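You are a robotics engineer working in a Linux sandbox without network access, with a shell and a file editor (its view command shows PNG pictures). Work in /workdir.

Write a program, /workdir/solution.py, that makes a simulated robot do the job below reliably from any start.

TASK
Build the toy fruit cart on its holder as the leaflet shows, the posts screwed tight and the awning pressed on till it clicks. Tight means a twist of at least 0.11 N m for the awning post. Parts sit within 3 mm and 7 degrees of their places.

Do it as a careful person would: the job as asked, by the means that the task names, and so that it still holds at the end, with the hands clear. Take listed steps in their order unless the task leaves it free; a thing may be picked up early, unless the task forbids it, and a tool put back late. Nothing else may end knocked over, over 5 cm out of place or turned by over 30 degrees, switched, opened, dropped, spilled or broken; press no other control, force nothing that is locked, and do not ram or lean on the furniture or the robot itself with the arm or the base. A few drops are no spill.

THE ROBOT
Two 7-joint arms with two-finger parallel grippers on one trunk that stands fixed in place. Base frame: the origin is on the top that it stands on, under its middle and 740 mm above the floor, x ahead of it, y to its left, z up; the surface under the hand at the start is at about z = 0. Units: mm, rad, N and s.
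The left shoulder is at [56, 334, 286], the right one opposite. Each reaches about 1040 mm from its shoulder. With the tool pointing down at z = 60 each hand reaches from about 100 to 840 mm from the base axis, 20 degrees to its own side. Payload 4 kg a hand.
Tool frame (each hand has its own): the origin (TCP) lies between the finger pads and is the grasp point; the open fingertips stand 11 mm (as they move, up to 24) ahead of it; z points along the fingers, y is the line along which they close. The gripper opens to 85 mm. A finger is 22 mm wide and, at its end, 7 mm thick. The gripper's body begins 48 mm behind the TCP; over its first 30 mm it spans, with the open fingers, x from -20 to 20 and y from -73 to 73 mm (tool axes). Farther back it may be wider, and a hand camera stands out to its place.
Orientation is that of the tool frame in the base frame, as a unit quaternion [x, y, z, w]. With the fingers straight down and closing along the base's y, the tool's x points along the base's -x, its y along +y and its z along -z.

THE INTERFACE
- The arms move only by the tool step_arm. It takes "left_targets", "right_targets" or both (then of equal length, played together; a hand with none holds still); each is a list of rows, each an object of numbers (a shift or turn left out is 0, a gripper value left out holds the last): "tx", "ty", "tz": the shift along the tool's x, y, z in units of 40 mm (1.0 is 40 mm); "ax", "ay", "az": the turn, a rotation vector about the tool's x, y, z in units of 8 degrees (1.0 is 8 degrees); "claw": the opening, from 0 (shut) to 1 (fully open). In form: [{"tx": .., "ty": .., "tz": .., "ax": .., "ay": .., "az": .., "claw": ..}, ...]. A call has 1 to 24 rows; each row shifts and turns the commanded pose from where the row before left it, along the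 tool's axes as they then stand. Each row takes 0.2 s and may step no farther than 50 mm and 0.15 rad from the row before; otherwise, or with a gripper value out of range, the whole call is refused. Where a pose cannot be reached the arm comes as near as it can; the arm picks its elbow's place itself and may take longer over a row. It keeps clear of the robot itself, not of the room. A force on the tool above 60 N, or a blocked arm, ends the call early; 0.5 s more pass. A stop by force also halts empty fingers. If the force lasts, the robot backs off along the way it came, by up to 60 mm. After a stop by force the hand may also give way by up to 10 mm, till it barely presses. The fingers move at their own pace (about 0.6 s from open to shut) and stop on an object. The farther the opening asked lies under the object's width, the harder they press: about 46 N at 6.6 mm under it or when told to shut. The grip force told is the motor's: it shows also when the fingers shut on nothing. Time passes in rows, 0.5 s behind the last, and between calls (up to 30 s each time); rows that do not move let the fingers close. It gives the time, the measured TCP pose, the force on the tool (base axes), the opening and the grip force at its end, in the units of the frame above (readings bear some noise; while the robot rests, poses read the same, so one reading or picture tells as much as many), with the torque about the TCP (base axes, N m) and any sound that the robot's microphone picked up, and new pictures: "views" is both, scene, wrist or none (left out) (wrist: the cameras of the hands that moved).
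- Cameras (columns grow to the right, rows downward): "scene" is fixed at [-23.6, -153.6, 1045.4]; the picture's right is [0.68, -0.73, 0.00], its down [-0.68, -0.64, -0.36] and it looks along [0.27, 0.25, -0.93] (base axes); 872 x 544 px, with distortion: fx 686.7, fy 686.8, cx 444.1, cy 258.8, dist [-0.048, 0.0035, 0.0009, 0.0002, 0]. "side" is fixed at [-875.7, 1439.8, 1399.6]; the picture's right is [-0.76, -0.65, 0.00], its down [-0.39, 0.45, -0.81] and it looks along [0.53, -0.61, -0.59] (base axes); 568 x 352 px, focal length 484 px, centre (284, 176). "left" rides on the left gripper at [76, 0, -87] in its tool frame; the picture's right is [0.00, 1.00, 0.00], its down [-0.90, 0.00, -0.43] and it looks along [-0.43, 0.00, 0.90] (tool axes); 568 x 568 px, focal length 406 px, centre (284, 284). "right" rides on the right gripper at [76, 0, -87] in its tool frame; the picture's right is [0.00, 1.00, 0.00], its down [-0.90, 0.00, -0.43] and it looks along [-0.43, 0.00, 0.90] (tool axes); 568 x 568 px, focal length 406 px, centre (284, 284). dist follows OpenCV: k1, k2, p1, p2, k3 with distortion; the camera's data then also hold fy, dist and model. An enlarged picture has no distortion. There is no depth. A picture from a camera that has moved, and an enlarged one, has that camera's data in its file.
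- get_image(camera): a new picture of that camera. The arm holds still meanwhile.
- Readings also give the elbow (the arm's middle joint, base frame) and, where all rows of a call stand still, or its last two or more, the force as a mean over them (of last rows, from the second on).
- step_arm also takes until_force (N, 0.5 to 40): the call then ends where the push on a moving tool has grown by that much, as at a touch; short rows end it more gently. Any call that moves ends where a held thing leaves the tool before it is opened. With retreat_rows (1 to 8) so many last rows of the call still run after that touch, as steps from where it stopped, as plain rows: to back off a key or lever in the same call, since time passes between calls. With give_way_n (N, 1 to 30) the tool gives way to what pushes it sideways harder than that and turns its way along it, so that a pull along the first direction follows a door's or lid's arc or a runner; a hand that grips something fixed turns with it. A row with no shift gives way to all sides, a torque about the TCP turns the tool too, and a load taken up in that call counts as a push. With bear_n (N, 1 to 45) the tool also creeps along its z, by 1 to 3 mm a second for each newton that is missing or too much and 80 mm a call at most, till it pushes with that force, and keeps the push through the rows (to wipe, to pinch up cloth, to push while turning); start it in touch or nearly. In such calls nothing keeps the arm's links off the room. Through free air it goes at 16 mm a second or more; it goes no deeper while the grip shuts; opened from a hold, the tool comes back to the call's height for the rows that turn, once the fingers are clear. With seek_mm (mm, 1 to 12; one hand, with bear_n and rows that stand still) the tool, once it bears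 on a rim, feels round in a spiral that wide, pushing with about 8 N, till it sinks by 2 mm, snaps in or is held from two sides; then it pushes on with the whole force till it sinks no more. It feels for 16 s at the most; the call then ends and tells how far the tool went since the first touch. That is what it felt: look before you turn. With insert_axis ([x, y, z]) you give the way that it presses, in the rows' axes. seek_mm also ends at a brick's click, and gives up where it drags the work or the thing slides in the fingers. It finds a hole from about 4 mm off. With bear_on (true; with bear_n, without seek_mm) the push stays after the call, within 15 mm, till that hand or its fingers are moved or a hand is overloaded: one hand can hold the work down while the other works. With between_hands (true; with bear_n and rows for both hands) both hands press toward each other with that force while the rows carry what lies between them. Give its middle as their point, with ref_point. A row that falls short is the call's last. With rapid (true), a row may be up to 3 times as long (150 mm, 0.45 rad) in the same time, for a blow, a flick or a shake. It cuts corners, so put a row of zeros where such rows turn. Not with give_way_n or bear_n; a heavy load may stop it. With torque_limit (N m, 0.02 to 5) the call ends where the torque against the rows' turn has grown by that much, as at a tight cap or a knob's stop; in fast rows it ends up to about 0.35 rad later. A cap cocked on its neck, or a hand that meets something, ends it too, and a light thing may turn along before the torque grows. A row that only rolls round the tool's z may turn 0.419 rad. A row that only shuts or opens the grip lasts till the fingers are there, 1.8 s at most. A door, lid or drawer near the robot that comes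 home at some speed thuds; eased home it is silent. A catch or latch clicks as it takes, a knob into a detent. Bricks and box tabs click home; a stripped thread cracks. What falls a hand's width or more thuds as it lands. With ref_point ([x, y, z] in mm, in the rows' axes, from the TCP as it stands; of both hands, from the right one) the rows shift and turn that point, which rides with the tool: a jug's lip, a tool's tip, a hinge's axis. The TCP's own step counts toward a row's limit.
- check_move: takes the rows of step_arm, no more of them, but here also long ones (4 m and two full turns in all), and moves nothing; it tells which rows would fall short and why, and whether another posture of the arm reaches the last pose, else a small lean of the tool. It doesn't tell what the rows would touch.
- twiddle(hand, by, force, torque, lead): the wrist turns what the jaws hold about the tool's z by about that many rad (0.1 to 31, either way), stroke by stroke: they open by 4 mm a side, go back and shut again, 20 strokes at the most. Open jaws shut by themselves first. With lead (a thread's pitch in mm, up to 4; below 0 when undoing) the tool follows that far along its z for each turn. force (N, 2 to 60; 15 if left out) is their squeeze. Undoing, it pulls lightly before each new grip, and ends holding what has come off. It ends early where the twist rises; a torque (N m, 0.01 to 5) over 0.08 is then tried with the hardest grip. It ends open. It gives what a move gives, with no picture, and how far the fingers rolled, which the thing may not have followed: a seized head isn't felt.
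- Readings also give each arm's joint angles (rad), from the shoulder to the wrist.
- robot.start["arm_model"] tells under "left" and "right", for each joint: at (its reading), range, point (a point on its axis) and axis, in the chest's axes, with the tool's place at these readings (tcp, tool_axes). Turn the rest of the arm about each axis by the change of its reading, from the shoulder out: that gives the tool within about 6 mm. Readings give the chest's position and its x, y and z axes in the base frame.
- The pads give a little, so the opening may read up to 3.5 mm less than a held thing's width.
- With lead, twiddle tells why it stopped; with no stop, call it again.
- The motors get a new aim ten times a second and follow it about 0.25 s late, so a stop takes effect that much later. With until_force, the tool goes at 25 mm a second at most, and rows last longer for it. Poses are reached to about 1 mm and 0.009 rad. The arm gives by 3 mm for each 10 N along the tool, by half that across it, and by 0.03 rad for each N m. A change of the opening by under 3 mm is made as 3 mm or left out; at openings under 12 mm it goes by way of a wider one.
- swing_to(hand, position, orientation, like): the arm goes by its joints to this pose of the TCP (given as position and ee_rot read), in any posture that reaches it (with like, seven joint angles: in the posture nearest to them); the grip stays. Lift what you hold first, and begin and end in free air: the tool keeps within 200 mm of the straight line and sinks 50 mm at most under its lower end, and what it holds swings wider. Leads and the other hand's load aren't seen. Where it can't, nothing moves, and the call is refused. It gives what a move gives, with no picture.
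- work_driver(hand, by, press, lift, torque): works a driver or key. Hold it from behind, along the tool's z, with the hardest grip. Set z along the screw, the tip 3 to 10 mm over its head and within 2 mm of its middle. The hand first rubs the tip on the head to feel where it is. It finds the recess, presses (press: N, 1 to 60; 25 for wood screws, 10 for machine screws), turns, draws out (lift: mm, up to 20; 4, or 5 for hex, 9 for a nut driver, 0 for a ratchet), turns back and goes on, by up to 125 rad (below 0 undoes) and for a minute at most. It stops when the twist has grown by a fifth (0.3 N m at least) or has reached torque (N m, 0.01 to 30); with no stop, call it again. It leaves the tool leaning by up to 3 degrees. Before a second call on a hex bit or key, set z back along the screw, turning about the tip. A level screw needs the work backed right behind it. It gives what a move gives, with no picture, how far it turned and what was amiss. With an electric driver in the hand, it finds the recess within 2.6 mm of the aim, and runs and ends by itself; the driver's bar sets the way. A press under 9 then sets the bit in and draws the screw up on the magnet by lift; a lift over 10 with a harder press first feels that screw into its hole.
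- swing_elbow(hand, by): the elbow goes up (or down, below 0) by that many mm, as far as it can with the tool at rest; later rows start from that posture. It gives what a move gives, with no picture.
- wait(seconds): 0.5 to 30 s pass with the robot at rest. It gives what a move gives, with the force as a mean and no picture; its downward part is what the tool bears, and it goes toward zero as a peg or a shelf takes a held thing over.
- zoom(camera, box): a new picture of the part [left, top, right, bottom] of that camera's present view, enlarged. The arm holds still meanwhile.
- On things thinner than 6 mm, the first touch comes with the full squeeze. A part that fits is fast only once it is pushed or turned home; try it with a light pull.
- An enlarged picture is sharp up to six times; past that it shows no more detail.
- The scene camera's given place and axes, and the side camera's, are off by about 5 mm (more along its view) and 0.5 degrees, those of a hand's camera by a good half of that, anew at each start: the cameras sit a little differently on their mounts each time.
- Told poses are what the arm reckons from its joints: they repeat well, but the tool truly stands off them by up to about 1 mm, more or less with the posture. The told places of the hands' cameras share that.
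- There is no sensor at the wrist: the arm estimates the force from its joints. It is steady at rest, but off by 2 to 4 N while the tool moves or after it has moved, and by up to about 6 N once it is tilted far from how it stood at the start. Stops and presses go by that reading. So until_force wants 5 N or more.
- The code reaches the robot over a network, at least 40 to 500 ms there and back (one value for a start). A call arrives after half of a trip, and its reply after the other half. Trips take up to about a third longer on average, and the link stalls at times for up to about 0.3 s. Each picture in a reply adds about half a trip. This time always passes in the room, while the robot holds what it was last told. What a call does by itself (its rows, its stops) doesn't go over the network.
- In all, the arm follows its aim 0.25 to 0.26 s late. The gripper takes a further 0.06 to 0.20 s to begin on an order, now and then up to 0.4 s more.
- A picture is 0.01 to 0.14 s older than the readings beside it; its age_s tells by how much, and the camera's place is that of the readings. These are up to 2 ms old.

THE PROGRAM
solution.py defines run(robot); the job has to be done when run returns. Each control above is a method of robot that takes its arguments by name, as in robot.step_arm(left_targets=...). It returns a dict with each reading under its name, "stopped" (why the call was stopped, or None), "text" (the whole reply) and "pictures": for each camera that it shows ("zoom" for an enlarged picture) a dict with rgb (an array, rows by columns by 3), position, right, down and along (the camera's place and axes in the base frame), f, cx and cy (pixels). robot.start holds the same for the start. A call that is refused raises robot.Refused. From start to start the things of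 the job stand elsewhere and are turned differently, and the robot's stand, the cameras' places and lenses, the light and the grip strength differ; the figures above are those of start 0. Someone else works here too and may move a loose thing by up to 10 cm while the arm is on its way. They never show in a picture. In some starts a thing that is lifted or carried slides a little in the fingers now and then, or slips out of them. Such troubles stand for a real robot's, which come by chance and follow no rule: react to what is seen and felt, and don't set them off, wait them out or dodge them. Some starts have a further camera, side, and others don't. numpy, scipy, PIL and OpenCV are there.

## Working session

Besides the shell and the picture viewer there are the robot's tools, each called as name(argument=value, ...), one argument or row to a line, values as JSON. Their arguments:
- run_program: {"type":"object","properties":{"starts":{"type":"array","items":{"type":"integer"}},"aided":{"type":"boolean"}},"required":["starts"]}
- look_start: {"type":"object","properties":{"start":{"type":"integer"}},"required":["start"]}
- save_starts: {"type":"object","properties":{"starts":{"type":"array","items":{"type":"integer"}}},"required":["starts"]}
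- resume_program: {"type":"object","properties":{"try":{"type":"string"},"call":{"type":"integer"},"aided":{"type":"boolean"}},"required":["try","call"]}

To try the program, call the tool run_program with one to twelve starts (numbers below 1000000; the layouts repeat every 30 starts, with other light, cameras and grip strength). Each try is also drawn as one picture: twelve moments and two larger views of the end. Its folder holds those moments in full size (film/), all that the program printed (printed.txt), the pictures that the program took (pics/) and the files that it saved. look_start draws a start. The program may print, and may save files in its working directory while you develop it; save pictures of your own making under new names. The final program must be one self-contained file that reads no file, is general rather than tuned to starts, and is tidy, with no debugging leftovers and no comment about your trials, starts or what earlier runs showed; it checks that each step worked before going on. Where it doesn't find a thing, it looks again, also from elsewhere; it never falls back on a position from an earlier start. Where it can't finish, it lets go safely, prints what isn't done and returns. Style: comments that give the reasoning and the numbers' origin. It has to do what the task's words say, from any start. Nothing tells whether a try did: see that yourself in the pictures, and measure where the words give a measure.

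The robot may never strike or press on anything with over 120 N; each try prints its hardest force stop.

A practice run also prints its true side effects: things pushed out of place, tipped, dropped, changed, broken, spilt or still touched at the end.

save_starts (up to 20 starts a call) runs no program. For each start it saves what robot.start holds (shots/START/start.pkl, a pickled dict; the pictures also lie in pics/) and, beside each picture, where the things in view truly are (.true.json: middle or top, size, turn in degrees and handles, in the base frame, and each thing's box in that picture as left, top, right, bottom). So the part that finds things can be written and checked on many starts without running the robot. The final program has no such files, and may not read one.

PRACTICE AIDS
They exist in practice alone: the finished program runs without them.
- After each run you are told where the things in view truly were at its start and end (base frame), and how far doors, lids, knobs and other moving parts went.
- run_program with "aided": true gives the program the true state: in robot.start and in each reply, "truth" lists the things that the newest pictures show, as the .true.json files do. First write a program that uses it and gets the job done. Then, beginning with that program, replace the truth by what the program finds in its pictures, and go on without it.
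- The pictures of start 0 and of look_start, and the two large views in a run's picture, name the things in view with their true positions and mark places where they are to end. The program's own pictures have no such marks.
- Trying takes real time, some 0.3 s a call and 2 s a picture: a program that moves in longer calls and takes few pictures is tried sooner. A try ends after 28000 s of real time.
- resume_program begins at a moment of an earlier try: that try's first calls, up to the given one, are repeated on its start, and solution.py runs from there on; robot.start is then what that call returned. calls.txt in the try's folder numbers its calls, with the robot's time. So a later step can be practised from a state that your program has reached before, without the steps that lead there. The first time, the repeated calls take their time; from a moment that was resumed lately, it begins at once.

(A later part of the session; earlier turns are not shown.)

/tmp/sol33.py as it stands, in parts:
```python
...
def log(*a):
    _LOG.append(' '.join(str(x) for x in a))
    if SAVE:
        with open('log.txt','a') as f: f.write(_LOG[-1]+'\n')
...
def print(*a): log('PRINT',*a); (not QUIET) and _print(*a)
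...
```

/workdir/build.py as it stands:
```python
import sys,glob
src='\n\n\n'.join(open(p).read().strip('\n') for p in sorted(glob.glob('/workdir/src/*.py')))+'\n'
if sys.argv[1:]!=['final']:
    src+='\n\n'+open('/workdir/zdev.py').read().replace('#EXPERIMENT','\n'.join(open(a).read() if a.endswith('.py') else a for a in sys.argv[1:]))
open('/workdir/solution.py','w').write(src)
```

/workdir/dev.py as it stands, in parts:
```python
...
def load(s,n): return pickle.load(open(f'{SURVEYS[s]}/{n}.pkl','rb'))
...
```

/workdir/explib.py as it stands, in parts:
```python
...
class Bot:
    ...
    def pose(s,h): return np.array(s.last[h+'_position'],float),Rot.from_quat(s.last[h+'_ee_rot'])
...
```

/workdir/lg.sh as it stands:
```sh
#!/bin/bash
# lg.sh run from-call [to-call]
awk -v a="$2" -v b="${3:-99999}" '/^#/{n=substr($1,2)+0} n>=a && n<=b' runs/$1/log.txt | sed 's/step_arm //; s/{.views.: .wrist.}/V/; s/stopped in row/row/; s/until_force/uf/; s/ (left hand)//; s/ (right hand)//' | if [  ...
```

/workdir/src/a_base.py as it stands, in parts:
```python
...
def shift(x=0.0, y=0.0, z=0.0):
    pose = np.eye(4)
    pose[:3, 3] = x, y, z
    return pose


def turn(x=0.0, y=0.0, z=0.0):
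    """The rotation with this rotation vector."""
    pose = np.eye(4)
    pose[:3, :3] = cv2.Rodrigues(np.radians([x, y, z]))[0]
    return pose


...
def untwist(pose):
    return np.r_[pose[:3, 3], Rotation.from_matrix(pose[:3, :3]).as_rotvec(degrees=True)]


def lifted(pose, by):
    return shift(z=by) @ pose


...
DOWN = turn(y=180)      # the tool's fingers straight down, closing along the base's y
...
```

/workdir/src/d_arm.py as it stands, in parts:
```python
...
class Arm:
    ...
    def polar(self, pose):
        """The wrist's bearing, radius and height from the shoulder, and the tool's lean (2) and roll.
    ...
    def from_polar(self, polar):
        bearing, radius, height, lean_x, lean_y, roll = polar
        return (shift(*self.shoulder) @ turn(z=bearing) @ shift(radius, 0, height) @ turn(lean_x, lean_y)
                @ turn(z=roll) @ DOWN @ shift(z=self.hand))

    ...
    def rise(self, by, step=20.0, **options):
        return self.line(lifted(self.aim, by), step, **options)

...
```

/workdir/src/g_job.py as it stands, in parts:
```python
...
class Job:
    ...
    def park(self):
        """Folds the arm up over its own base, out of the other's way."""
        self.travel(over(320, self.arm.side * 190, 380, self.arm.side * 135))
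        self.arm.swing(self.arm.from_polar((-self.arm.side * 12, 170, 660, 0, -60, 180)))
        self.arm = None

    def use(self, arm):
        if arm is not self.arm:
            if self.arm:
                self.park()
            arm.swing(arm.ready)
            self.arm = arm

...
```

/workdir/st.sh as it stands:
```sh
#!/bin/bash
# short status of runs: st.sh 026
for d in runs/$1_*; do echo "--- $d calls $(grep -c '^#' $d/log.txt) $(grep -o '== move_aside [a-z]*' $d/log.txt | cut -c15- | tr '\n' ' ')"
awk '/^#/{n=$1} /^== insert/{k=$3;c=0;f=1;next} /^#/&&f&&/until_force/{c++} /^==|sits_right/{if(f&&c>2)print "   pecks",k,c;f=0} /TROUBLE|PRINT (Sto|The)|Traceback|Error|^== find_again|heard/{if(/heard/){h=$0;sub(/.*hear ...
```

run_program(
  starts=[53,54,45,211,213,220,223,228,230,237],
)

```text
start 53: the program ran to its end; ended at 925 s after 274 calls; force stops 0; side effects: none; picture: runs/038_start53/film.png
truly, at the start (base frame, mm): cart chassis middle [169.0, 221.0, 21.0], turned 83.0 degrees; wheel set middle [475.0, 286.0, 25.0], turned 171.0 degrees; wheel set middle [298.0, 230.0, 25.0], turned -51.0 degrees; pull handle middle [176.0, 52.0, 8.0], turned -20.0 degrees; cart deck middle [465.0, 10.0, 5.0], turned -92.0 degrees; purple fruit punnet middle [525.0, -369.0, 15.0], turned 8.0 degrees; orange fruit punnet middle [378.0, -128.0, 15.0], turned 169.0 degrees; green fruit punnet middle [140.0, -222.0, 15.0], turned -59.0 degrees; fruit sign middle [451.0, 170.0, 25.0], turned -78.0 degrees; awning post middle [323.0, -218.0, 55.0], turned -124.0 degrees; awning post middle [388.0, -385.0, 55.0], turned -69.0 degrees; striped awning middle [510.0, -208.0, 18.0], turned -95.0 degrees; leaflet middle [612.0, 133.0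, 133.0], turned -89.0 degrees; sign rest middle [451.0, 170.0, 7.0], turned -78.0 degrees; wheel rest middle [348.0, 333.0, 15.0], turned -93.0 degrees
truly, at the end (base frame, mm): cart chassis middle [345.0, 30.0, 37.0], turned -90.0 degrees; wheel set middle [344.0, -20.0, 30.0], turned 89.0 degrees; wheel set middle [346.0, 80.0, 30.0], turned 89.0 degrees; pull handle middle [346.0, 143.0, 28.0], turned -93.0 degrees; cart deck middle [345.0, 31.0, 42.0], turned -90.0 degrees; purple fruit punnet middle [345.0, 75.0, 57.0], turned 90.0 degrees; orange fruit punnet middle [346.0, 31.0, 57.0], turned -90.0 degrees; green fruit punnet middle [346.0, -13.0, 57.0], turned 90.0 degrees; fruit sign middle [345.0, 30.0, 170.0], turned -90.0 degrees; awning post middle [345.0, 110.0, 97.0], turned 149.0 degrees; awning post middle [345.0, -50.0, 97.0], turned -158.0 degrees; striped awning middle [345.0, 30.0, 145.0], turned 90.0 degrees

start 54: the program ran to its end; ended at 1045 s after 292 calls; force stops 0; side effects: none; picture: runs/038_start54/film.png
truly, at the start (base frame, mm): cart chassis middle [239.0, 340.0, 21.0], turned -89.0 degrees; wheel set middle [221.0, 159.0, 25.0], turned 96.0 degrees; wheel set middle [347.0, 434.0, 25.0], turned 118.0 degrees; pull handle middle [246.0, -34.0, 8.0], turned -110.0 degrees; cart deck middle [443.0, 0.0, 5.0], turned -102.0 degrees; purple fruit punnet middle [280.0, -243.0, 15.0], turned -23.0 degrees; orange fruit punnet middle [588.0, -356.0, 15.0], turned -38.0 degrees; green fruit punnet middle [344.0, -158.0, 15.0], turned -135.0 degrees; fruit sign middle [388.0, 208.0, 25.0], turned -91.0 degrees; awning post middle [406.0, -181.0, 55.0], turned -75.0 degrees; awning post middle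 [336.0, -387.0, 55.0], turned -79.0 degrees; striped awning middle [582.0, -202.0, 18.0], turned -80.0 degrees; leaflet middle [619.0, 170.0, 133.0], turned -90.0 degrees; sign rest middle [388.0, 208.0, 7.0], turned -91.0 degrees; wheel rest middle [425.0, 330.0, 15.0], turned -90.0 degrees
truly, at the end (base frame, mm): cart chassis middle [345.0, 30.0, 37.0], turned -89.0 degrees; wheel set middle [346.0, 80.0, 30.0], turned -90.0 degrees; wheel set middle [346.0, -20.0, 30.0], turned 90.0 degrees; pull handle middle [345.0, 143.0, 28.0], turned -92.0 degrees; cart deck middle [345.0, 30.0, 42.0], turned -89.0 degrees; purple fruit punnet middle [345.0, 73.0, 57.0], turned 90.0 degrees; orange fruit punnet middle [345.0, 30.0, 57.0], turned 90.0 degrees; green fruit punnet middle [346.0, -14.0, 57.0], turned 90.0 degrees; fruit sign middle [345.0, 30.0, 170.0], turned -89.0 degrees; awning post middle [344.0, 110.0, 97.0], turned -161.0 degrees; awning post middle [346.0, -50.0, 97.0], turned -165.0 degrees; striped awning middle [345.0, 30.0, 145.0], turned 91.0 degrees

start 45: the program ran to its end; ended at 981 s after 299 calls; force stops 0; side effects: none; picture: runs/038_start45/film.png
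truly, at the start (base frame, mm): cart chassis middle [225.0, 331.0, 21.0], turned -153.0 degrees; wheel set middle [441.0, 412.0, 25.0], turned 59.0 degrees; wheel set middle [309.0, 191.0, 25.0], turned -75.0 degrees; pull handle middle [167.0, 20.0, 8.0], turned 79.0 degrees; cart deck middle [424.0, -91.0, 5.0], turned -88.0 degrees; purple fruit punnet middle [325.0, -284.0, 15.0], turned 107.0 degrees; orange fruit punnet middle [124.0, -105.0, 15.0], turned 38.0 degrees; green fruit punnet middle [250.0, -24.0, 15.0], turned -57.0 degrees; fruit sign middle [447.0, 202.0, 25.0], turned -93.0 degrees; awning post middle [415.0, -282.0, 55.0], turned -113.0 degrees; awning post middle [407.0, -342.0, 55.0], turned -68.0 degrees; striped awning middle [577.0, -294.0, 18.0], turned 150.0 degrees; leaflet middle [613.0, 171.0, 133.0], turned -90.0 degrees; sign rest middle [447.0, 202.0, 7.0], turned -93.0 degrees; wheel rest middle [415.0, 335.0, 15.0], turned -90.0 degrees
truly, at the end (base frame, mm): cart chassis middle [345.0, 30.0, 37.0], turned -90.0 degrees; wheel set middle [345.0, -20.0, 30.0], turned 90.0 degrees; wheel set middle [347.0, 81.0, 31.0], turned 90.0 degrees; pull handle middle [346.0, 143.0, 28.0], turned -92.0 degrees; cart deck middle [345.0, 30.0, 42.0], turned -90.0 degrees; purple fruit punnet middle [346.0, 74.0, 57.0], turned -90.0 degrees; orange fruit punnet middle [346.0, 31.0, 57.0], turned -90.0 degrees; green fruit punnet middle [346.0, -14.0, 57.0], turned -90.0 degrees; fruit sign middle [345.0, 30.0, 170.0], turned 90.0 degrees; awning post middle [345.0, 110.0, 97.0], turned 105.0 degrees; awning post middle [346.0, -50.0, 97.0], turned 28.0 degrees; striped awning middle [345.0, 30.0, 145.0], turned -90.0 degrees

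start 211: the program ran to its end; ended at 960 s after 291 calls; force stops 0; side effects: none; picture: runs/038_start211/film.png
truly, at the start (base frame, mm): cart chassis middle [265.0, 375.0, 21.0], turned 103.0 degrees; wheel set middle [441.0, 437.0, 25.0], turned -47.0 degrees; wheel set middle [266.0, 188.0, 25.0], turned -133.0 degrees; pull handle middle [128.0, 39.0, 8.0], turned 121.0 degrees; cart deck middle [393.0, -38.0, 5.0], turned -93.0 degrees; purple fruit punnet middle [375.0, -198.0, 15.0], turned -16.0 degrees; orange fruit punnet middle [96.0, -175.0, 15.0], turned 95.0 degrees; green fruit punnet middle [216.0, -250.0, 15.0], turned -158.0 degrees; fruit sign middle [408.0, 110.0, 25.0], turned -107.0 degrees; awning post middle [281.0, -389.0, 55.0], turned -97.0 degrees; awning post middle [241.0, -338.0, 55.0], turned -95.0 degrees; striped awning middle [507.0, -316.0, 18.0], turned -14.0 degrees; leaflet middle [569.0, 120.0, 133.0], turned -90.0 degrees; sign rest middle [408.0, 110.0, 7.0], turned -107.0 degrees; wheel rest middle [375.0, 280.0, 15.0], turned -90.0 degrees
truly, at the end (base frame, mm): cart chassis middle [295.0, -20.0, 37.0], turned -90.0 degrees; wheel set middle [294.0, -70.0, 30.0], turned -90.0 degrees; wheel set middle [295.0, 30.0, 30.0], turned 90.0 degrees; pull handle middle [296.0, 93.0, 28.0], turned -92.0 degrees; cart deck middle [294.0, -20.0, 42.0], turned 90.0 degrees; purple fruit punnet middle [293.0, 25.0, 57.0], turned 90.0 degrees; orange fruit punnet middle [295.0, -20.0, 57.0], turned 90.0 degrees; green fruit punnet middle [294.0, -64.0, 57.0], turned -90.0 degrees; fruit sign middle [295.0, -19.0, 170.0], turned -90.0 degrees; awning post middle [294.0, -100.0, 97.0], turned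 55.0 degrees; awning post middle [295.0, 60.0, 97.0], turned 51.0 degrees; striped awning middle [295.0, -20.0, 145.0], turned 90.0 degrees

start 213: the program ran to its end; ended at 911 s after 288 calls; force stops 0; side effects: none; picture: runs/038_start213/film.png
truly, at the start (base frame, mm): cart chassis middle [307.0, 242.0, 21.0], turned -88.0 degrees; wheel set middle [459.0, 249.0, 26.0], turned -93.0 degrees; wheel set middle [420.0, 373.0, 25.0], turned 105.0 degrees; pull handle middle [243.0, 55.0, 8.0], turned 83.0 degrees; cart deck middle [459.0, -172.0, 5.0], turned -87.0 degrees; purple fruit punnet middle [316.0, -492.0, 15.0], turned 80.0 degrees; orange fruit punnet middle [183.0, -236.0, 15.0], turned -147.0 degrees; green fruit punnet middle [263.0, -373.0, 15.0], turned 12.0 degrees; fruit sign middle [382.0, 153.0, 25.0], turned -83.0 degrees; awning post middle [360.0, -329.0, 55.0], turned -70.0 degrees; awning post middle [433.0, -448.0, 55.0], turned -103.0 degrees; striped awning middle [597.0, -376.0, 18.0], turned -13.0 degrees; leaflet middle [618.0, 39.0, 133.0], turned -91.0 degrees; sign rest middle [382.0, 153.0, 7.0], turned -83.0 degrees; wheel rest middle [458.0, 213.0, 15.0], turned -93.0 degrees
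truly, at the end (base frame, mm): cart chassis middle [345.0, -70.0, 37.0], turned -90.0 degrees; wheel set middle [347.0, -20.0, 30.0], turned 90.0 degrees; wheel set middle [345.0, -120.0, 30.0], turned 90.0 degrees; pull handle middle [347.0, 43.0, 28.0], turned -93.0 degrees; cart deck middle [345.0, -70.0, 42.0], turned -90.0 degrees; purple fruit punnet middle [345.0, -26.0, 57.0], turned 90.0 degrees; orange fruit punnet middle [345.0, -70.0, 57.0], turned 90.0 degrees; green fruit punnet middle [345.0, -114.0, 57.0], turned -90.0 degrees; fruit sign middle [345.0, -69.0, 170.0], turned -90.0 degrees; awning post middle [345.0, -150.0, 97.0], turned 23.0 degrees; awning post middle [345.0, 10.0, 97.0], turned -7.0 degrees; striped awning middle [345.0, -70.0, 145.0], turned 90.0 degrees

start 220: the program ran to its end; ended at 990 s after 307 calls; force stops 0; side effects: none; picture: runs/038_start220/film.png
truly, at the start (base frame, mm): cart chassis middle [243.0, 457.0, 21.0], turned 138.0 degrees; wheel set middle [398.0, 560.0, 25.0], turned 51.0 degrees; wheel set middle [262.0, 242.0, 25.0], turned 134.0 degrees; pull handle middle [208.0, -30.0, 8.0], turned 77.0 degrees; cart deck middle [396.0, 43.0, 5.0], turned -79.0 degrees; purple fruit punnet middle [174.0, 107.0, 15.0], turned -22.0 degrees; orange fruit punnet middle [201.0, -245.0, 15.0], turned -81.0 degrees; green fruit punnet middle [495.0, -84.0, 15.0], turned 17.0 degrees; fruit sign middle [406.0, 247.0, 25.0], turned -57.0 degrees; awning post middle [284.0, -193.0, 55.0], turned -76.0 degrees; awning post middle [469.0, -216.0, 55.0], turned -120.0 degrees; striped awning middle [518.0, -354.0, 18.0], turned -122.0 degrees; leaflet middle [565.0, 208.0, 133.0],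 turned -91.0 degrees; sign rest middle [406.0, 247.0, 7.0], turned -57.0 degrees; wheel rest middle [375.0, 380.0, 15.0], turned -90.0 degrees; taped carton middle [600.0, 570.0, 55.0], turned -88.0 degrees
truly, at the end (base frame, mm): cart chassis middle [295.0, 80.0, 37.0], turned -90.0 degrees; wheel set middle [295.0, 130.0, 30.0], turned -91.0 degrees; wheel set middle [294.0, 30.0, 30.0], turned 90.0 degrees; pull handle middle [294.0, 193.0, 28.0], turned -89.0 degrees; cart deck middle [295.0, 81.0, 42.0], turned 90.0 degrees; purple fruit punnet middle [295.0, 124.0, 57.0], turned 90.0 degrees; orange fruit punnet middle [295.0, 81.0, 57.0], turned -90.0 degrees; green fruit punnet middle [294.0, 37.0, 57.0], turned 90.0 degrees; fruit sign middle [295.0, 81.0, 170.0], turned -90.0 degrees; awning post middle [295.0, 160.0, 97.0], turned 178.0 degrees; awning post middle [295.0, 0.0, 97.0], turned 151.0 degrees; striped awning middle [295.0, 80.0, 145.0], turned 90.0 degrees

start 223: the program ran to its end; ended at 219 s after 71 calls; force stops 0; side effects: none; picture: runs/038_start223/film.png
truly, at the start (base frame, mm): cart chassis middle [182.0, 312.0, 21.0], turned -96.0 degrees; wheel set middle [-22.0, 208.0, 25.0], turned -160.0 degrees; wheel set middle [242.0, 66.0, 25.0], turned -70.0 degrees; pull handle middle [154.0, -59.0, 8.0], turned 5.0 degrees; cart deck middle [332.0, 17.0, 5.0], turned -92.0 degrees; purple fruit punnet middle [194.0, -139.0, 15.0], turned 80.0 degrees; orange fruit punnet middle [163.0, -366.0, 15.0], turned 122.0 degrees; green fruit punnet middle [242.0, -307.0, 15.0], turned -138.0 degrees; fruit sign middle [364.0, 197.0, 25.0], turned -84.0 degrees; awning post middle [278.0, -196.0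, 55.0], turned -53.0 degrees; awning post middle [340.0, -374.0, 55.0], turned -73.0 degrees; striped awning middle [448.0, -239.0, 18.0], turned -172.0 degrees; leaflet middle [515.0, 153.0, 133.0], turned -92.0 degrees; sign rest middle [364.0, 197.0, 7.0], turned -84.0 degrees; wheel rest middle [325.0, 330.0, 15.0], turned -90.0 degrees
truly, at the end (base frame, mm): cart chassis middle [182.0, 312.0, 21.0], turned -96.0 degrees; wheel set middle [-22.0, 208.0, 25.0], turned -160.0 degrees; wheel set middle [151.0, 60.0, 25.0], turned -180.0 degrees; pull handle middle [121.0, -60.0, 8.0], turned 0.0 degrees; cart deck middle [332.0, 17.0, 5.0], turned -92.0 degrees; purple fruit punnet middle [194.0, -139.0, 15.0], turned 80.0 degrees; orange fruit punnet middle [163.0, -366.0, 15.0], turned 122.0 degrees; green fruit punnet middle [242.0, -307.0, 15.0], turned -138.0 degrees; fruit sign middle [364.0, 197.0, 25.0], turned -84.0 degrees; awning post middle [278.0, -196.0, 55.0], turned -53.0 degrees; awning post middle [340.0, -374.0, 55.0], turned -73.0 degrees; striped awning middle [448.0, -239.0, 18.0], turned -172.0 degrees; wheel rest middle [325.0, 330.0, 15.0], turned -90.0 degrees; sign rest middle [364.0, 197.0, 7.0], turned -84.0 degrees; leaflet middle [515.0, 153.0, 133.0], turned -92.0 degrees; taped carton middle [550.0, 520.0, 55.0], turned -88.0 degrees
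EXC RuntimeError('dev stop, thrice the same')

start 228: the program ran to its end; ended at 947 s after 282 calls; force stops 0; side effects: none; picture: runs/038_start228/film.png
truly, at the start (base frame, mm): cart chassis middle [230.0, 288.0, 21.0], turned -21.0 degrees; wheel set middle [425.0, 393.0, 25.0], turned -77.0 degrees; wheel set middle [319.0, 77.0, 25.0], turned 20.0 degrees; pull handle middle [308.0, -195.0, 8.0], turned 1.0 degrees; cart deck middle [422.0, -51.0, 5.0], turned -93.0 degrees; purple fruit punnet middle [68.0, -173.0, 15.0], turned -157.0 degrees; orange fruit punnet middle [178.0, -29.0, 15.0], turned 122.0 degrees; green fruit punnet middle [214.0, -377.0, 15.0], turned -50.0 degrees; fruit sign middle [416.0, 90.0, 25.0], turned -87.0 degrees; awning post middle [294.0, -402.0, 55.0], turned -75.0 degrees; awning post middle [359.0, -327.0, 55.0], turned -117.0 degrees; striped awning middle [507.0, -311.0, 18.0], turned 13.0 degrees; leaflet middle [569.0, 120.0, 133.0], turned -90.0 degrees; sign rest middle [416.0, 90.0, 7.0], turned -87.0 degrees; wheel rest middle [375.0, 280.0, 15.0], turned -90.0 degrees
truly, at the end (base frame, mm): cart chassis middle [295.0, -20.0, 37.0], turned -90.0 degrees; wheel set middle [296.0, -70.0, 30.0], turned -89.0 degrees; wheel set middle [295.0, 30.0, 30.0], turned -90.0 degrees; pull handle middle [295.0, 93.0, 28.0], turned -91.0 degrees; cart deck middle [295.0, -20.0, 42.0], turned -89.0 degrees; purple fruit punnet middle [294.0, 24.0, 57.0], turned -89.0 degrees; orange fruit punnet middle [295.0, -20.0, 57.0], turned 91.0 degrees; green fruit punnet middle [296.0, -64.0, 57.0], turned -89.0 degrees; fruit sign middle [295.0, -20.0, 170.0], turned -90.0 degrees; awning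 post middle [296.0, -100.0, 97.0], turned -14.0 degrees; awning post middle [294.0, 60.0, 97.0], turned 156.0 degrees; striped awning middle [295.0, -20.0, 145.0], turned 91.0 degrees

start 230: the program ran to its end; ended at 953 s after 267 calls; force stops 0; side effects: none; picture: runs/038_start230/film.png
truly, at the start (base frame, mm): cart chassis middle [302.0, 328.0, 21.0], turned -93.0 degrees; wheel set middle [198.0, 331.0, 25.0], turned 129.0 degrees; wheel set middle [372.0, 141.0, 27.0], turned -30.0 degrees; pull handle middle [196.0, 38.0, 8.0], turned -174.0 degrees; cart deck middle [431.0, -59.0, 5.0], turned -83.0 degrees; purple fruit punnet middle [211.0, -51.0, 15.0], turned -23.0 degrees; orange fruit punnet middle [572.0, -132.0, 15.0], turned -175.0 degrees; green fruit punnet middle [294.0, -119.0, 15.0], turned 27.0 degrees; fruit sign middle [462.0, 133.0, 25.0], turned -110.0 degrees; awning post middle [331.0, -344.0, 55.0], turned -96.0 degrees; awning post middle [443.0, -287.0, 55.0], turned -105.0 degrees; striped awning middle [601.0, -298.0, 18.0], turned 133.0 degrees; leaflet middle [611.0, 157.0, 133.0], turned -90.0 degrees; sign rest middle [462.0, 133.0, 7.0], turned -110.0 degrees; wheel rest middle [425.0, 330.0, 15.0], turned -90.0 degrees; taped carton middle [650.0, 520.0, 55.0], turned -88.0 degrees
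truly, at the end (base frame, mm): cart chassis middle [345.0, 30.0, 37.0], turned -90.0 degrees; wheel set middle [344.0, -20.0, 30.0], turned 90.0 degrees; wheel set middle [346.0, 80.0, 30.0], turned 90.0 degrees; pull handle middle [345.0, 143.0, 28.0], turned -91.0 degrees; cart deck middle [344.0, 31.0, 42.0], turned 90.0 degrees; purple fruit punnet middle [344.0, 75.0, 57.0], turned 90.0 degrees; orange fruit punnet middle [344.0, 32.0, 57.0], turned 90.0 degrees; green fruit punnet middle [345.0, -13.0, 57.0], turned 91.0 degrees; fruit sign middle [344.0, 30.0, 170.0], turned -90.0 degrees; awning post middle [345.0, 110.0, 97.0], turned 178.0 degrees; awning post middle [344.0, -50.0, 97.0], turned -8.0 degrees; striped awning middle [345.0, 30.0, 145.0], turned -90.0 degrees

start 237: the program ran to its end; ended at 1259 s after 418 calls; force stops 0; side effects: none; picture: runs/038_start237/film.png
truly, at the start (base frame, mm): cart chassis middle [172.0, 404.0, 21.0], turned 104.0 degrees; wheel set middle [159.0, 210.0, 25.0], turned 29.0 degrees; wheel set middle [305.0, 410.0, 26.0], turned -96.0 degrees; pull handle middle [116.0, 28.0, 8.0], turned 113.0 degrees; cart deck middle [374.0, 89.0, 5.0], turned -90.0 degrees; purple fruit punnet middle [178.0, -314.0, 15.0], turned 91.0 degrees; orange fruit punnet middle [356.0, -304.0, 15.0], turned 12.0 degrees; green fruit punnet middle [54.0, -203.0, 15.0], turned -13.0 degrees; fruit sign middle [317.0, 302.0, 25.0], turned -74.0 degrees; awning post middle [229.0, -198.0, 55.0], turned -100.0 degrees; awning post middle [323.0, -150.0, 55.0], turned -101.0 degrees; striped awning middle [498.0, -163.0, 18.0], turned 39.0 degrees; leaflet middle [519.0, 270.0, 133.0], turned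 -90.0 degrees; sign rest middle [317.0, 302.0, 7.0], turned -74.0 degrees; wheel rest middle [309.0, 446.0, 15.0], turned -96.0 degrees
truly, at the end (base frame, mm): cart chassis middle [245.0, 130.0, 37.0], turned -89.0 degrees; wheel set middle [243.0, 180.0, 30.0], turned -89.0 degrees; wheel set middle [246.0, 80.0, 30.0], turned -89.0 degrees; pull handle middle [242.0, 243.0, 28.0], turned -87.0 degrees; cart deck middle [245.0, 131.0, 42.0], turned 91.0 degrees; purple fruit punnet middle [244.0, 175.0, 57.0], turned -89.0 degrees; orange fruit punnet middle [245.0, 131.0, 57.0], turned 91.0 degrees; green fruit punnet middle [246.0, 87.0, 57.0], turned 91.0 degrees; fruit sign middle [245.0, 129.0, 170.0], turned -89.0 degrees; awning post middle [246.0, 50.0, 97.0], turned -11.0 degrees; awning post middle [244.0, 210.0, 97.0], turned 144.0 degrees; striped awning middle [245.0, 130.0, 145.0], turned 91.0 degrees
```

```bash
cd /workdir && ./st.sh 038 10 | cut -c1-150; grep -v "^#\|swung\|see_load" runs/038_start223/log.txt | cut -c1-700 | head -40
```

```text
--- runs/038_start211 calls 291 
   pecks orange 4
   #245 !! TROUBLE the awning slipped out of the fingers
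   #245 == find_again awning[506.0 -316.6 19.0 y165.9 t0.2]
   #268 heard: snap 38
   #289 PRINT The cart is built.
--- runs/038_start213 calls 288 green 
   #264 heard: snap 30
   #285 PRINT The cart is built.
--- runs/038_start220 calls 307 wheels 
   #131 !! TROUBLE there is no clear way for the hand
   #241 !! TROUBLE the green slipped out of the fingers
   #241 == find_again green[495.9 -83.7 114.8 y17.6 t0.5]
   #284 heard: snap 30
   #305 PRINT The cart is built.
--- runs/038_start223 calls 71 wheels handle 
   #58 !! TROUBLE the arm fell short of its goal
   #63 !! TROUBLE the fingers met something on their way to the chassis
   #67 !! TROUBLE the fingers met something on their way to the chassis
   #71 !! TROUBLE the fingers met something on their way to the chassis
   #71 Traceback (most recent call last):
   #71 Traceback (most recent call last):
   #71     if _TR[-3:]==[str(e)]*3 and 'slipped' not in str(e): raise RuntimeError('dev stop, thrice the same')
   #71 RuntimeError: dev stop, thrice the same
--- runs/038_start228 calls 282 wheels 
   #258 heard: snap 30
   #279 PRINT The cart is built.
--- runs/038_start230 calls 267 wheels 
   #243 heard: snap 22
   #264 PRINT The cart is built.
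--- runs/038_start237 calls 418 wheels handle handle purple 
   #53 !! TROUBLE the fingers met something on their way to the chassis
   #55 !! TROUBLE the arm fell short of its goal
   #104 == find_again handle[101.6 59.5 -0.0 y113.2 t0.0]
   #120 == find_again handle[96.8 53.3 0.5 y136.2 t0.2]
   #160 !! TROUBLE the deck slipped out of the fingers
   #160 == find_again deck[374.1 90.0 18.7 y89.9 t0.4]
   #175 !! TROUBLE the fingers slid to a narrower part of the deck
   pecks purple 10
   pecks purple 10
   pecks green 9
--- runs/038_start45 calls 299 wheels deck 
   #218 == find_again orange[124.2 -106.7 -0.0 y38.4 t0.0]
   #274 heard: snap 30
   #296 PRINT The cart is built.
--- runs/038_start53 calls 274 
   pecks purple 3
   #250 heard: snap 30
   #271 PRINT The cart is built.
--- runs/038_start54 calls 292 
   #211 !! TROUBLE the fingers slid to a narrower part of the orange
   #212 !! TROUBLE the fingers slid to a narrower part of the orange
   #268 heard: snap 30
   #289 PRINT The cart is built.
   find_leaflet leaflet [513.2 148.4 0.0 y-91.3 t0.0] d[-6.83 -1.65  0.    0.02  0.01 -1.29] share 0.35 score 158.58 fit0
stock [-160. -560.] [630. 660.] leaflet[513.2 148.4 0.0 y-91.3 t0.0] awning[443.1 -241.9 -0.0 y7.5 t0.0] chassis[179.4 306.7 0.0 y83.6 t0.0] wheels[242.8 69.3 24.9 y109.7 t0.0] wheels[-28.5 208.8 24.9 y20.3 t0.0] post[335.7 -375.9 -0.0 y-12.0 t0.0] post[276.7 -201.1 -0.0 y13.1 t0.0] handle[189.6 -58.8 -0.0 y5.3 t0.0] purple[192.8 -138.7 -0.0 y80.1 t0.0] orange[161.5 -364.8 -0.0 y121.9 t0.0] green[240.4 -305.5 -0.0 y42.3 t0.0] deck[326.2 16.4 0.0 y87.5 t0.0] holder[248.3 27.1 0.0 y90.1 t0.0] sign[365.7 200.8 4.0 y96.2 t0.0] carton[544.6 512.7 -0.0 y91.2 t0.0] wheel rest[322.7 324.8 0.0 y90.0 t0.0] sign rest[365.7 200.6 -0.0 y96.3 t0.0] missing []
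== calibrate
== calibrate
== move_aside wheels[242.8 69.3 24.9 y109.7 t0.0]
== take wheels[242.8 69.3 24.9 y109.7 t0.0] left lean0 pitch0 flip0 ((0, -36, 0), -9.5, 0, 10.2) o24.2
   sight wheels [241.7 65.9 24.8 y109.8 t0.0] d[-1.06 -3.44 -0.11  0.01 -0.01  0.07] share 0.79 score 200.48 fit1
== set_down 
   sight wheels [151.1 59.4 24.8 y0.1 t0.2] d[ 0.12  0.04 -0.08 -0.16 -0.01 -0.03] share 0.85 score 225.99 fit4
== move_aside handle[189.6 -58.8 -0.0 y5.3 t0.0]
== take handle[189.6 -58.8 -0.0 y5.3 t0.0] left lean0 pitch0 flip0 ((-35, 0, 5.6), 2.6, 0, 11) o25
   sight handle [186.2 -55.7 0.5 y5.5 t0.2] d[-3.45  3.02  0.35  0.05 -0.18  0.16] share 0.95 score 206.85 fit5
== set_down 
   sight handle [153.3 -60.6 0.5 y-0.1 t0.2] d[-0.26  0.28  0.39 -0.1  -0.12  0.07] share 0.96 score 227.84 fit8
== fit 0
== take chassis[179.4 306.7 0.0 y83.6 t0.0] right lean0 pitch0 flip180 ((0, 0, 12), 5, 0, 58) o72
!! TROUBLE the arm fell short of its goal
PRINT Trouble: the arm fell short of its goal
== inspect
== fit 0
== take chassis[179.4 306.7 0.0 y83.6 t0.0] right lean0 pitch0 flip180 ((-12, 0, 12), 5, 0, 58) o72
   sight chassis [181.1 310.7 0.8 y83.7 t0.1] d[ 1.7   4.05  0.82 -0.14 -0.03  0.15] share 0.78 score 239.24 fit9
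   sight chassis [181.1 310.8 1.0 y-96.3 t0.1] d[-0.    0.04  0.15  0.06  0.06  0.  ] share 0.95 score 276.82 fit10
== fit 0
== take chassis[181.1 310.8 1.0 y-96.3 t0.1] right lean0 pitch0 flip0 ((12, 0, 12), 5, 0, 58) o72
   sight chassis [179.8 311.0 0.5 y-96.3 t0.4] d[-1.21  0.31  0.47 -0.37  0.19 -0.01] share 0.93 score 278.11 fit11
   sight chassis [179.8 311.0 0.6 y83.7 t0.4] d[0.01 0.   0.09 0.03 0.02 0.  ] share 0.81 score 242.67 fit12
!! TROUBLE the fingers met something on their way to the chassis
PRINT Trouble: the fingers met something on their way to the chassis
== inspect
== fit 0
== take chassis[179.8 311.0 0.5 y-96.3 t0.4] right lean0 pitch0 flip0 ((0, 0, 12), 5, 0, 58) o72
   sight chassis [181.0 311.4 1.2 y-96.2 t0.2] d[ 1.21  0.52  1.16 -0.17  0.    0.04] share 0.93 score 295.92 fit13
   sight chassis [181.0 311.4 1.4 y83.8 t0.1] d[-0.   -0.03  0.21  0.07 -0.08 -0.01] share 0.81 score 260.86 fit14
!! TROUBLE the fingers met something on their way to the chassis
PRINT Trouble: the fingers met something on their way to the chassis
== inspect
== fit 0
== take chassis[181.0 311.4 1.2 y-96.2 t0.2] right lean0 pitch0 flip0 ((-12, 0, 12), 5, 0, 58) o72
   sight chassis [180.6 311.3 1.2 y-96.2 t0.1] d[-0.47 -0.06  1.15 -0.14 -0.05  0.05] share 0.93 score 294.68 fit15
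```

View /workdir/runs/038_start223/film/11_219s.png

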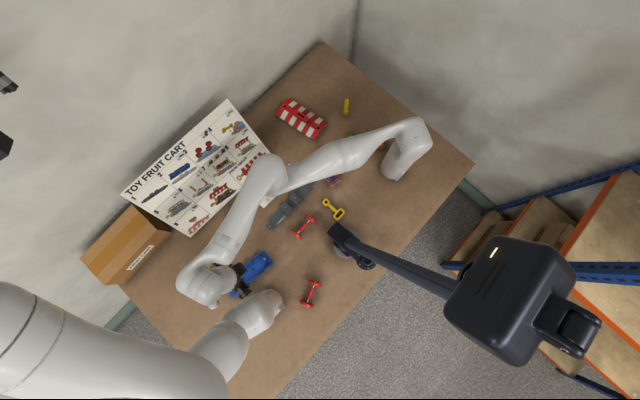

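```bash
cd /workdir && W=330 ./lg.sh 038_start223 55 71 | grep "^#" | head -30; echo; W=330 ./lg.sh 038_start237 49 62 | grep -v swung | head -40; python3 - <<'E'
import pickle
R=pickle.load(open('runs/038_start223/rec.pkl','rb'))
print(R[58][2]['text'][:900]); print(R[62][2]['text'][:900])
E
```

```text
#55 swing_to left n0  t=180 [488.2 239.8 791.5 y168.2 t60.0] w20.6 F[ 0.7 -0.2 -0.9]  
#56 swing_to right n0  t=184 [320.1 -189.8 380.0 y-90.2 t0.1] w85.0 F[ 1.3 -1.2 -0.4]  
#57 right n24  t=190 [220.1 298.6 138.2 y-96.3 t0.3] w72.4 F[-0.4 -1.5  0.5]  
#58 right n6 V t=192 [185.8 305.7 89.7 y-96.3 t0.1] w72.1 F[ 0.5 -1.4  0.5]  right hand out of reach, approached as far as the arm can: row 4 (row 4: the arm would meet the robot's body; short by 9.0 mm and 0.0 rad)
#59 right n11 V t=195 [183.7 295.6 87.2 y-96.3 t0.3] w72.4 F[-0.7 -1.  -0.1]  right hand out of reach, approached as far as the arm can: row 9 (row 9: the arm would meet the robot's body; short by 6.0 mm and 0.0 rad)
#60 right n11 V t=198 [183.3 299.2 87.9 y-96.3 t0.2] w72.4 F[1.3 0.3 0.4]  right hand out of reach, approached as far as the arm can: row 9 (row 9: the arm would meet the robot's body; short by 5.0 mm and 0.0 rad)
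#61 right n1  t=200 [183.2 299.1 86.3 y-96.3 t0.4] w72.1 F[ 0.1 -0.9  0.4]  right hand out of reach, approached as far as the arm can: row 1 (row 1: the arm would meet the robot's body; short by 15.0 mm and 0.0 rad)
#62 right n15 {'uf': 10} t=203 [183.1 298.8 78.5 y-96.3 t0.2] w72.1 F[ 1.9 -1.9  0.9]  right hand out of reach, approached as far as the arm can: row 3 (row 3: the arm would meet the robot's body; short by 4.0 mm and 0.0 rad)
#63 right n3  t=207 [182.2 298.6 138.0 y-96.3 t0.1] w72.1 F[-1.  -0.1  1.5]  
#64 right n12 V t=210 [185.4 311.2 87.2 y-96.2 t0.5] w72.1 F[ 1.8 -1.6  0.4]  right hand out of reach, approached as far as the arm can: row 10 (row 10: the arm would meet the robot's body; short by 6.0 mm and 0.0 rad)
#65 right n1  t=211 [184.5 311.5 85.4 y-96.2 t0.5] w72.1 F[ 1.5 -1.9  1. ]  right hand out of reach, approached as far as the arm can: row 1 (row 1: the arm would meet the robot's body; short by 12.0 mm and 0.0 rad)
#66 right n15 {'uf': 10} t=212 [184.5 311.3 83.5 y-96.2 t0.5] w72.1 F[ 1.7 -1.7  1.2]  right hand out of reach, approached as far as the arm can: row 2 (row 2: the arm would meet the robot's body; short by 4.0 mm and 0.0 rad)
#67 right n3  t=213 [184.5 311.3 83.7 y-96.2 t0.5] w72.1 F[ 1.8 -1.7  1.1]  right hand out of reach, approached as far as the arm can: row 1 (row 1: the arm would meet the robot's body; short by 20.0 mm and 0.0 rad)
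#68 right n11 V t=216 [186.8 323.6 87.8 y-96.2 t0.1] w72.1 F[ 0.2 -0.6  0.5]  right hand out of reach, approached as far as the arm can: row 9 (row 9: the arm would meet the robot's body; short by 5.0 mm and 0.0 rad)
#69 right n1  t=217 [186.4 323.7 86.7 y-96.2 t0.1] w72.1 F[ 1.  -0.9  0.4]  right hand out of reach, approached as far as the arm can: row 1 (row 1: the arm would meet the robot's body; short by 14.0 mm and 0.0 rad)
#70 right n15 {'uf': 10} t=218 [186.5 323.6 85.8 y-96.2 t0.0] w72.1 F[ 0.1 -1.5  1.3]  right hand out of reach, approached as far as the arm can: row 2 (row 2: the arm would meet the robot's body; short by 4.0 mm and 0.0 rad)
#71 right n3  t=219 [186.4 323.6 86.8 y-96.3 t0.1] w72.4 F[-0.1 -1.6  0.7]  right hand out of reach, approached as far as the arm can: row 1 (row 1: the arm would meet the robot's body; short by 18.0 mm and 0.0 rad)

#49 right n24  t=175 [320.8 177.8 377.8 y89.9 t11.6] w72.5 F[1.7 0.4 1.2]  
#50 right n20 V t=180 [175.5 397.9 84.9 y103.8 t16.1] w72.5 F[ 2.6 -0.1  2.1]  
   sight chassis [171.7 403.9 0.0 y103.5 t0.2] d[-2.96  1.48  0.01  0.17  0.15 -0.19] share 0.93 score 317.89 fit5
   sight chassis [171.7 403.9 -0.0 y-76.5 t0.3] d[-0.01  0.02 -0.05  0.02  0.03  0.01] share 0.80 score 272.45 fit6
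#51 right n1  t=181 [173.9 398.7 79.2 y103.8 t16.1] w72.5 F[1.9 0.2 3.1]  right hand out of reach, approached as far as the arm can: row 1 (row 1: the arm would meet the robot's body; short by 8.0 mm and 0.0 rad)
#52 right n13 {'uf': 10} t=182 [174.4 398.0 74.5 y103.8 t16.1] w72.5 F[1.7 0.2 3.2]  right hand out of reach, approached as far as the arm can: row 3 (row 3: the arm would meet the robot's body; short by 4.0 mm and 0.0 rad)
#53 right n3  t=183 [174.3 398.2 79.7 y103.8 t16.1] w72.5 F[ 2.1 -1.1  2.4]  right hand out of reach, approached as far as the arm can: row 1 (row 1: the arm would meet the robot's body; short by 14.0 mm and 0.0 rad)
!! TROUBLE the fingers met something on their way to the chassis
PRINT Trouble: the fingers met something on their way to the chassis
== inspect
== fit 0
== take chassis[171.7 403.9 0.0 y103.5 t0.2] right lean8 pitch0 flip180 ((0, 0, 12), 5, 0, 58) o72
#54 right n24  t=184 [174.2 398.2 79.3 y103.8 t16.1] w72.5 F[ 2.  -1.1  2.5]  right hand out of reach, approached as far as the arm can: row 1 (row 1: the arm would meet the robot's body; short by 25.0 mm and 0.0 rad)
#55 right n6 V t=186 [179.0 385.9 106.4 y119.4 t16.7] w72.5 F[ 0.9  0.4 -0.3]  
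!! TROUBLE the arm fell short of its goal
PRINT Trouble: the arm fell short of its goal
== inspect
== fit 0
== take chassis[171.7 403.9 0.0 y103.5 t0.2] right lean16 pitch0 flip180 ((-12, 0, 12), 5, 0, 58) o72
#56 right n24  t=193 [254.7 386.8 124.6 y-84.4 t16.7] w72.5 F[2.5 1.1 1.4]  
#57 right n9 V t=195 [177.9 387.2 85.8 y-76.8 t16.4] w72.5 F[2.  0.6 1.1]  
   sight chassis [171.7 404.3 0.3 y103.6 t0.3] d[ 0.12  0.44  0.29 -0.18  0.25  0.04] share 0.91 score 312.92 fit7
   sight chassis [171.7 404.3 0.3 y-76.4 t0.4] d[-0.01  0.05  0.03 -0.09  0.06  0.01] share 0.80 score 273.16 fit8
#58 right n1  t=196 [176.7 387.1 72.0 y-76.7 t15.9] w72.5 F[0.2 0.  1. ]  
#59 right n11 {'uf': 10} t=199 [176.7 388.2 28.5 y-76.2 t15.9] w72.5 F[ 0.8 -1.   1.2]  
#60 right n1  t=201 [176.5 388.2 28.7 y-76.3 t16.0] w58.0 F[ 0.5 -1.2  1.9]  
#61 right n5  t=203 [176.4 388.4 46.3 y-76.2 t15.9] w58.0 F[0.9 0.8 2.9]  
== aim chassis right lean16 pitch0 flip180 ((-12, 0, 12), 5, 0, 58) o72
#62 right n24  t=209 [285.0 216.2 119.0 y161.9 t4.4] w58.0 F[ 1.4  0.1 -0.5]  
clock: 192.0
left_position: [488.3, 239.3, 791.2]
left_ee_rot: [0.861, -0.091, 0.497, 0.052]
left_contact_force: [0.1, -0.6, -0.6]
left_ft_torque: [-0.1, -0.04, 0.03]
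left_gripper_width: 20.6
left_gripper_force: 0.1
left_joint angles: [0.29, -0.08, 0.068, 0.78, 0.014, 1.393, -0.003]
left_elbow: [29.7, 345.0, 705.0]
right_position: [185.8, 305.7, 89.7]
right_ee_rot: [0.745, 0.667, -0.001, 0.0]
right_contact_force: [0.5, -1.4, 0.5]
right_ft_torque: [0.23, -0.07, 0.09]
right_gripper_width: 72.1
right_gripper_force: 0.0
right_joint angles: [1.307, 1.014, -0.171, 0.927, 0.154, 1.213, 0.007]
right_elbow: [158.0, 12.7, 509.0]
right hand out of reach, approached as far as the arm can: row 4 (row 4: the arm would meet the robot's body; short by 9.0 mm and 0.0 rad)
right joints allow a turn about the tool's z of: [3.491, -0.698]
chest position: [-0.1, 0.1, 285.9]
chest axes: [[1.0, 0.0, 0.0], [0.0
clock: 203.3
left_position: [488.3, 239.3, 791.2]
left_ee_rot: [0.861, -0.091, 0.497, 0.052]
left_contact_force: [0.1, -0.5, -0.5]
left_ft_torque: [-0.1, -0.03, 0.0]
left_gripper_width: 20.6
left_gripper_force: 0.1
left_joint angles: [0.29, -0.08, 0.068, 0.78, 0.014, 1.393, -0.003]
left_elbow: [29.7, 345.0, 705.0]
right_position: [183.1, 298.8, 78.5]
right_ee_rot: [0.745, 0.667, -0.002, 0.0]
right_contact_force: [1.9, -1.9, 0.9]
right_ft_torque: [0.39, 0.09, 0.02]
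right_gripper_width: 72.1
right_gripper_force: 0.0
right_joint angles: [0.99, 1.323, -1.34, 0.956, 1.232, 1.532, -0.45]
right_elbow: [292.0, 4.0, 394.9]
right hand out of reach, approached as far as the arm can: row 3 (row 3: the arm would meet the robot's body; short by 4.0 mm and 0.0 rad)
right joints allow a turn about the tool's z of: [2.967, -0.524]
chest position: [-0.1, 0.1, 285.9]
chest axes: [[1.0, 0.0, 0.0], [0.0, 1.0
```

```bash
cd /workdir && cat > x_self.py <<'E'
def _run(robot):
    job=Job(robot); out=[]
    for arm in sorted(job.arms,key=lambda a:abs(a.pose[1,3])):
        arm.rise(390-arm.pose[2,3],35,opening=72); job.use(arm); job.park()
    def probe(arm,poses):
        a,b=arm.polar(arm.aim),arm.polar(lifted(poses[0],150))
        P=[arm.from_polar(a+(b-a)*k/5) for k in range(1,6)]+poses
        rows=[dict(zip(("tx","ty","tz","ax","ay","az"),(untwist(inv(p)@q)/(40,40,40,8,8,8)).tolist())) for p,q in zip([arm.aim]+P,P)]
        try: r=robot.r.check_move(**{arm.name+'_targets':rows})
        except robot.Refused as e: return 'REFUSED '+str(e)
        return r['text']
    arm=job.arms[1]; job.use(arm); log('hand',arm.hand,arm.shoulder,arm.upper,arm.fore)
    for who,c,bearings in (('other',job.arms[0].shoulder,(-100,-45,0,35)),('own',arm.shoulder,(-30,40,110)),('mast',np.zeros(3),(-70,-30,20))):
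        for bearing,z,lean,roll in product(bearings,(15,100),(0,20,40),(90,180,270)):
            poses=[]
            for r in np.arange(250,60,-10):
                p=shift(c[0],c[1],z)@turn(z=bearing)@shift(r)@turn(y=lean)
                opts=[p@turn(z=y)@DOWN for y in range(0,360,90)]
                poses.append(min(opts,key=lambda q:abs(arm.polar(q)[5]-roll)) if not poses else shift(*p[:3,3])@shift(*-poses[0][:3,3])@poses[0])
            out.append((who,bearing,z,lean,roll,poses,probe(arm,poses)))
            _pk.dump(out,open('probe.pkl','wb'))
E
python3 build.py x_self.py
```

```text
(no output)
```

run_program(
  starts=[223],
)

```text
start 223: the program ran to its end; ended at 63 s after 189 calls; force stops 0; side effects: none; picture: runs/039_start223/film.png
truly, at the start (base frame, mm): cart chassis middle [182.0, 312.0, 21.0], turned -96.0 degrees; wheel set middle [-22.0, 208.0, 25.0], turned -160.0 degrees; wheel set middle [242.0, 66.0, 25.0], turned -70.0 degrees; pull handle middle [154.0, -59.0, 8.0], turned 5.0 degrees; cart deck middle [332.0, 17.0, 5.0], turned -92.0 degrees; purple fruit punnet middle [194.0, -139.0, 15.0], turned 80.0 degrees; orange fruit punnet middle [163.0, -366.0, 15.0], turned 122.0 degrees; green fruit punnet middle [242.0, -307.0, 15.0], turned -138.0 degrees; fruit sign middle [364.0, 197.0, 25.0], turned -84.0 degrees; awning post middle [278.0, -196.0, 55.0], turned -53.0 degrees; awning post middle [340.0, -374.0, 55.0], turned -73.0 degrees; striped awning middle [448.0, -239.0, 18.0], turned -172.0 degrees; leaflet middle [515.0, 153.0, 133.0], turned -92.0 degrees; sign rest middle [364.0, 197.0, 7.0], turned -84.0 degrees; wheel rest middle [325.0, 330.0, 15.0], turned -90.0 degrees
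truly, at the end (base frame, mm): cart chassis middle [182.0, 312.0, 21.0], turned -96.0 degrees; wheel set middle [-22.0, 208.0, 25.0], turned -160.0 degrees; wheel set middle [242.0, 66.0, 25.0], turned -70.0 degrees; pull handle middle [154.0, -59.0, 8.0], turned 5.0 degrees; cart deck middle [332.0, 17.0, 5.0], turned -92.0 degrees; purple fruit punnet middle [194.0, -139.0, 15.0], turned 80.0 degrees; orange fruit punnet middle [163.0, -366.0, 15.0], turned 122.0 degrees; green fruit punnet middle [242.0, -307.0, 15.0], turned -138.0 degrees; fruit sign middle [364.0, 197.0, 25.0], turned -84.0 degrees; awning post middle [278.0, -196.0, 55.0], turned -53.0 degrees; awning post middle [340.0, -374.0, 55.0], turned -73.0 degrees; striped awning middle [448.0, -239.0, 18.0], turned -172.0 degrees
```

```bash
cd /workdir && grep "^hand" runs/039_start223/log.txt; python3 - <<'E'
import pickle,re
O=pickle.load(open('runs/039_start223/probe.pkl','rb'))
print(len(O))
for k in (0,10,75,130): print(O[k][:5],O[k][6][:700],'\n')
E
```

```text
hand 309.50029079146276 [  59.9 -329.9  285.9] 420.8338745871107 314.47616761846996
180
('other', -100, 15, 0, 90) right hand would fall short: row 6, 7, 8, 9, 10, 11, 20, 21, 22, 23, 24 (row 6: the arm would meet the robot's body; short by 83.0 mm and 0.0 rad; no clear posture reaches the last pose from here) 

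('other', -100, 100, 0, 180) right hand would fall short: row 16, 17, 18, 19, 20, 21, 22, 23, 24 (row 16: the arm would meet the other arm; short by 4.0 mm and 0.0 rad; no clear posture reaches the last pose from here) 

('own', -30, 15, 20, 90) right hand would fall short: row 18, 19, 20, 21, 22, 23, 24 (row 18: joint 4 at its end (1 is at the shoulder); short by 9.0 mm and 0.0 rad; no clear posture reaches the last pose from here) 

('mast', -70, 15, 20, 180) right hand would fall short: row 4, 5, 6, 7, 8, 9, 10, 11, 12, 13, 14, 15, 16, 17, 18, 19, 20, 21, 22, 23, 24 (row 4: the arm would meet the robot's body; short by 19.0 mm and 0.07 rad; no clear posture reaches the last pose from here) 
```

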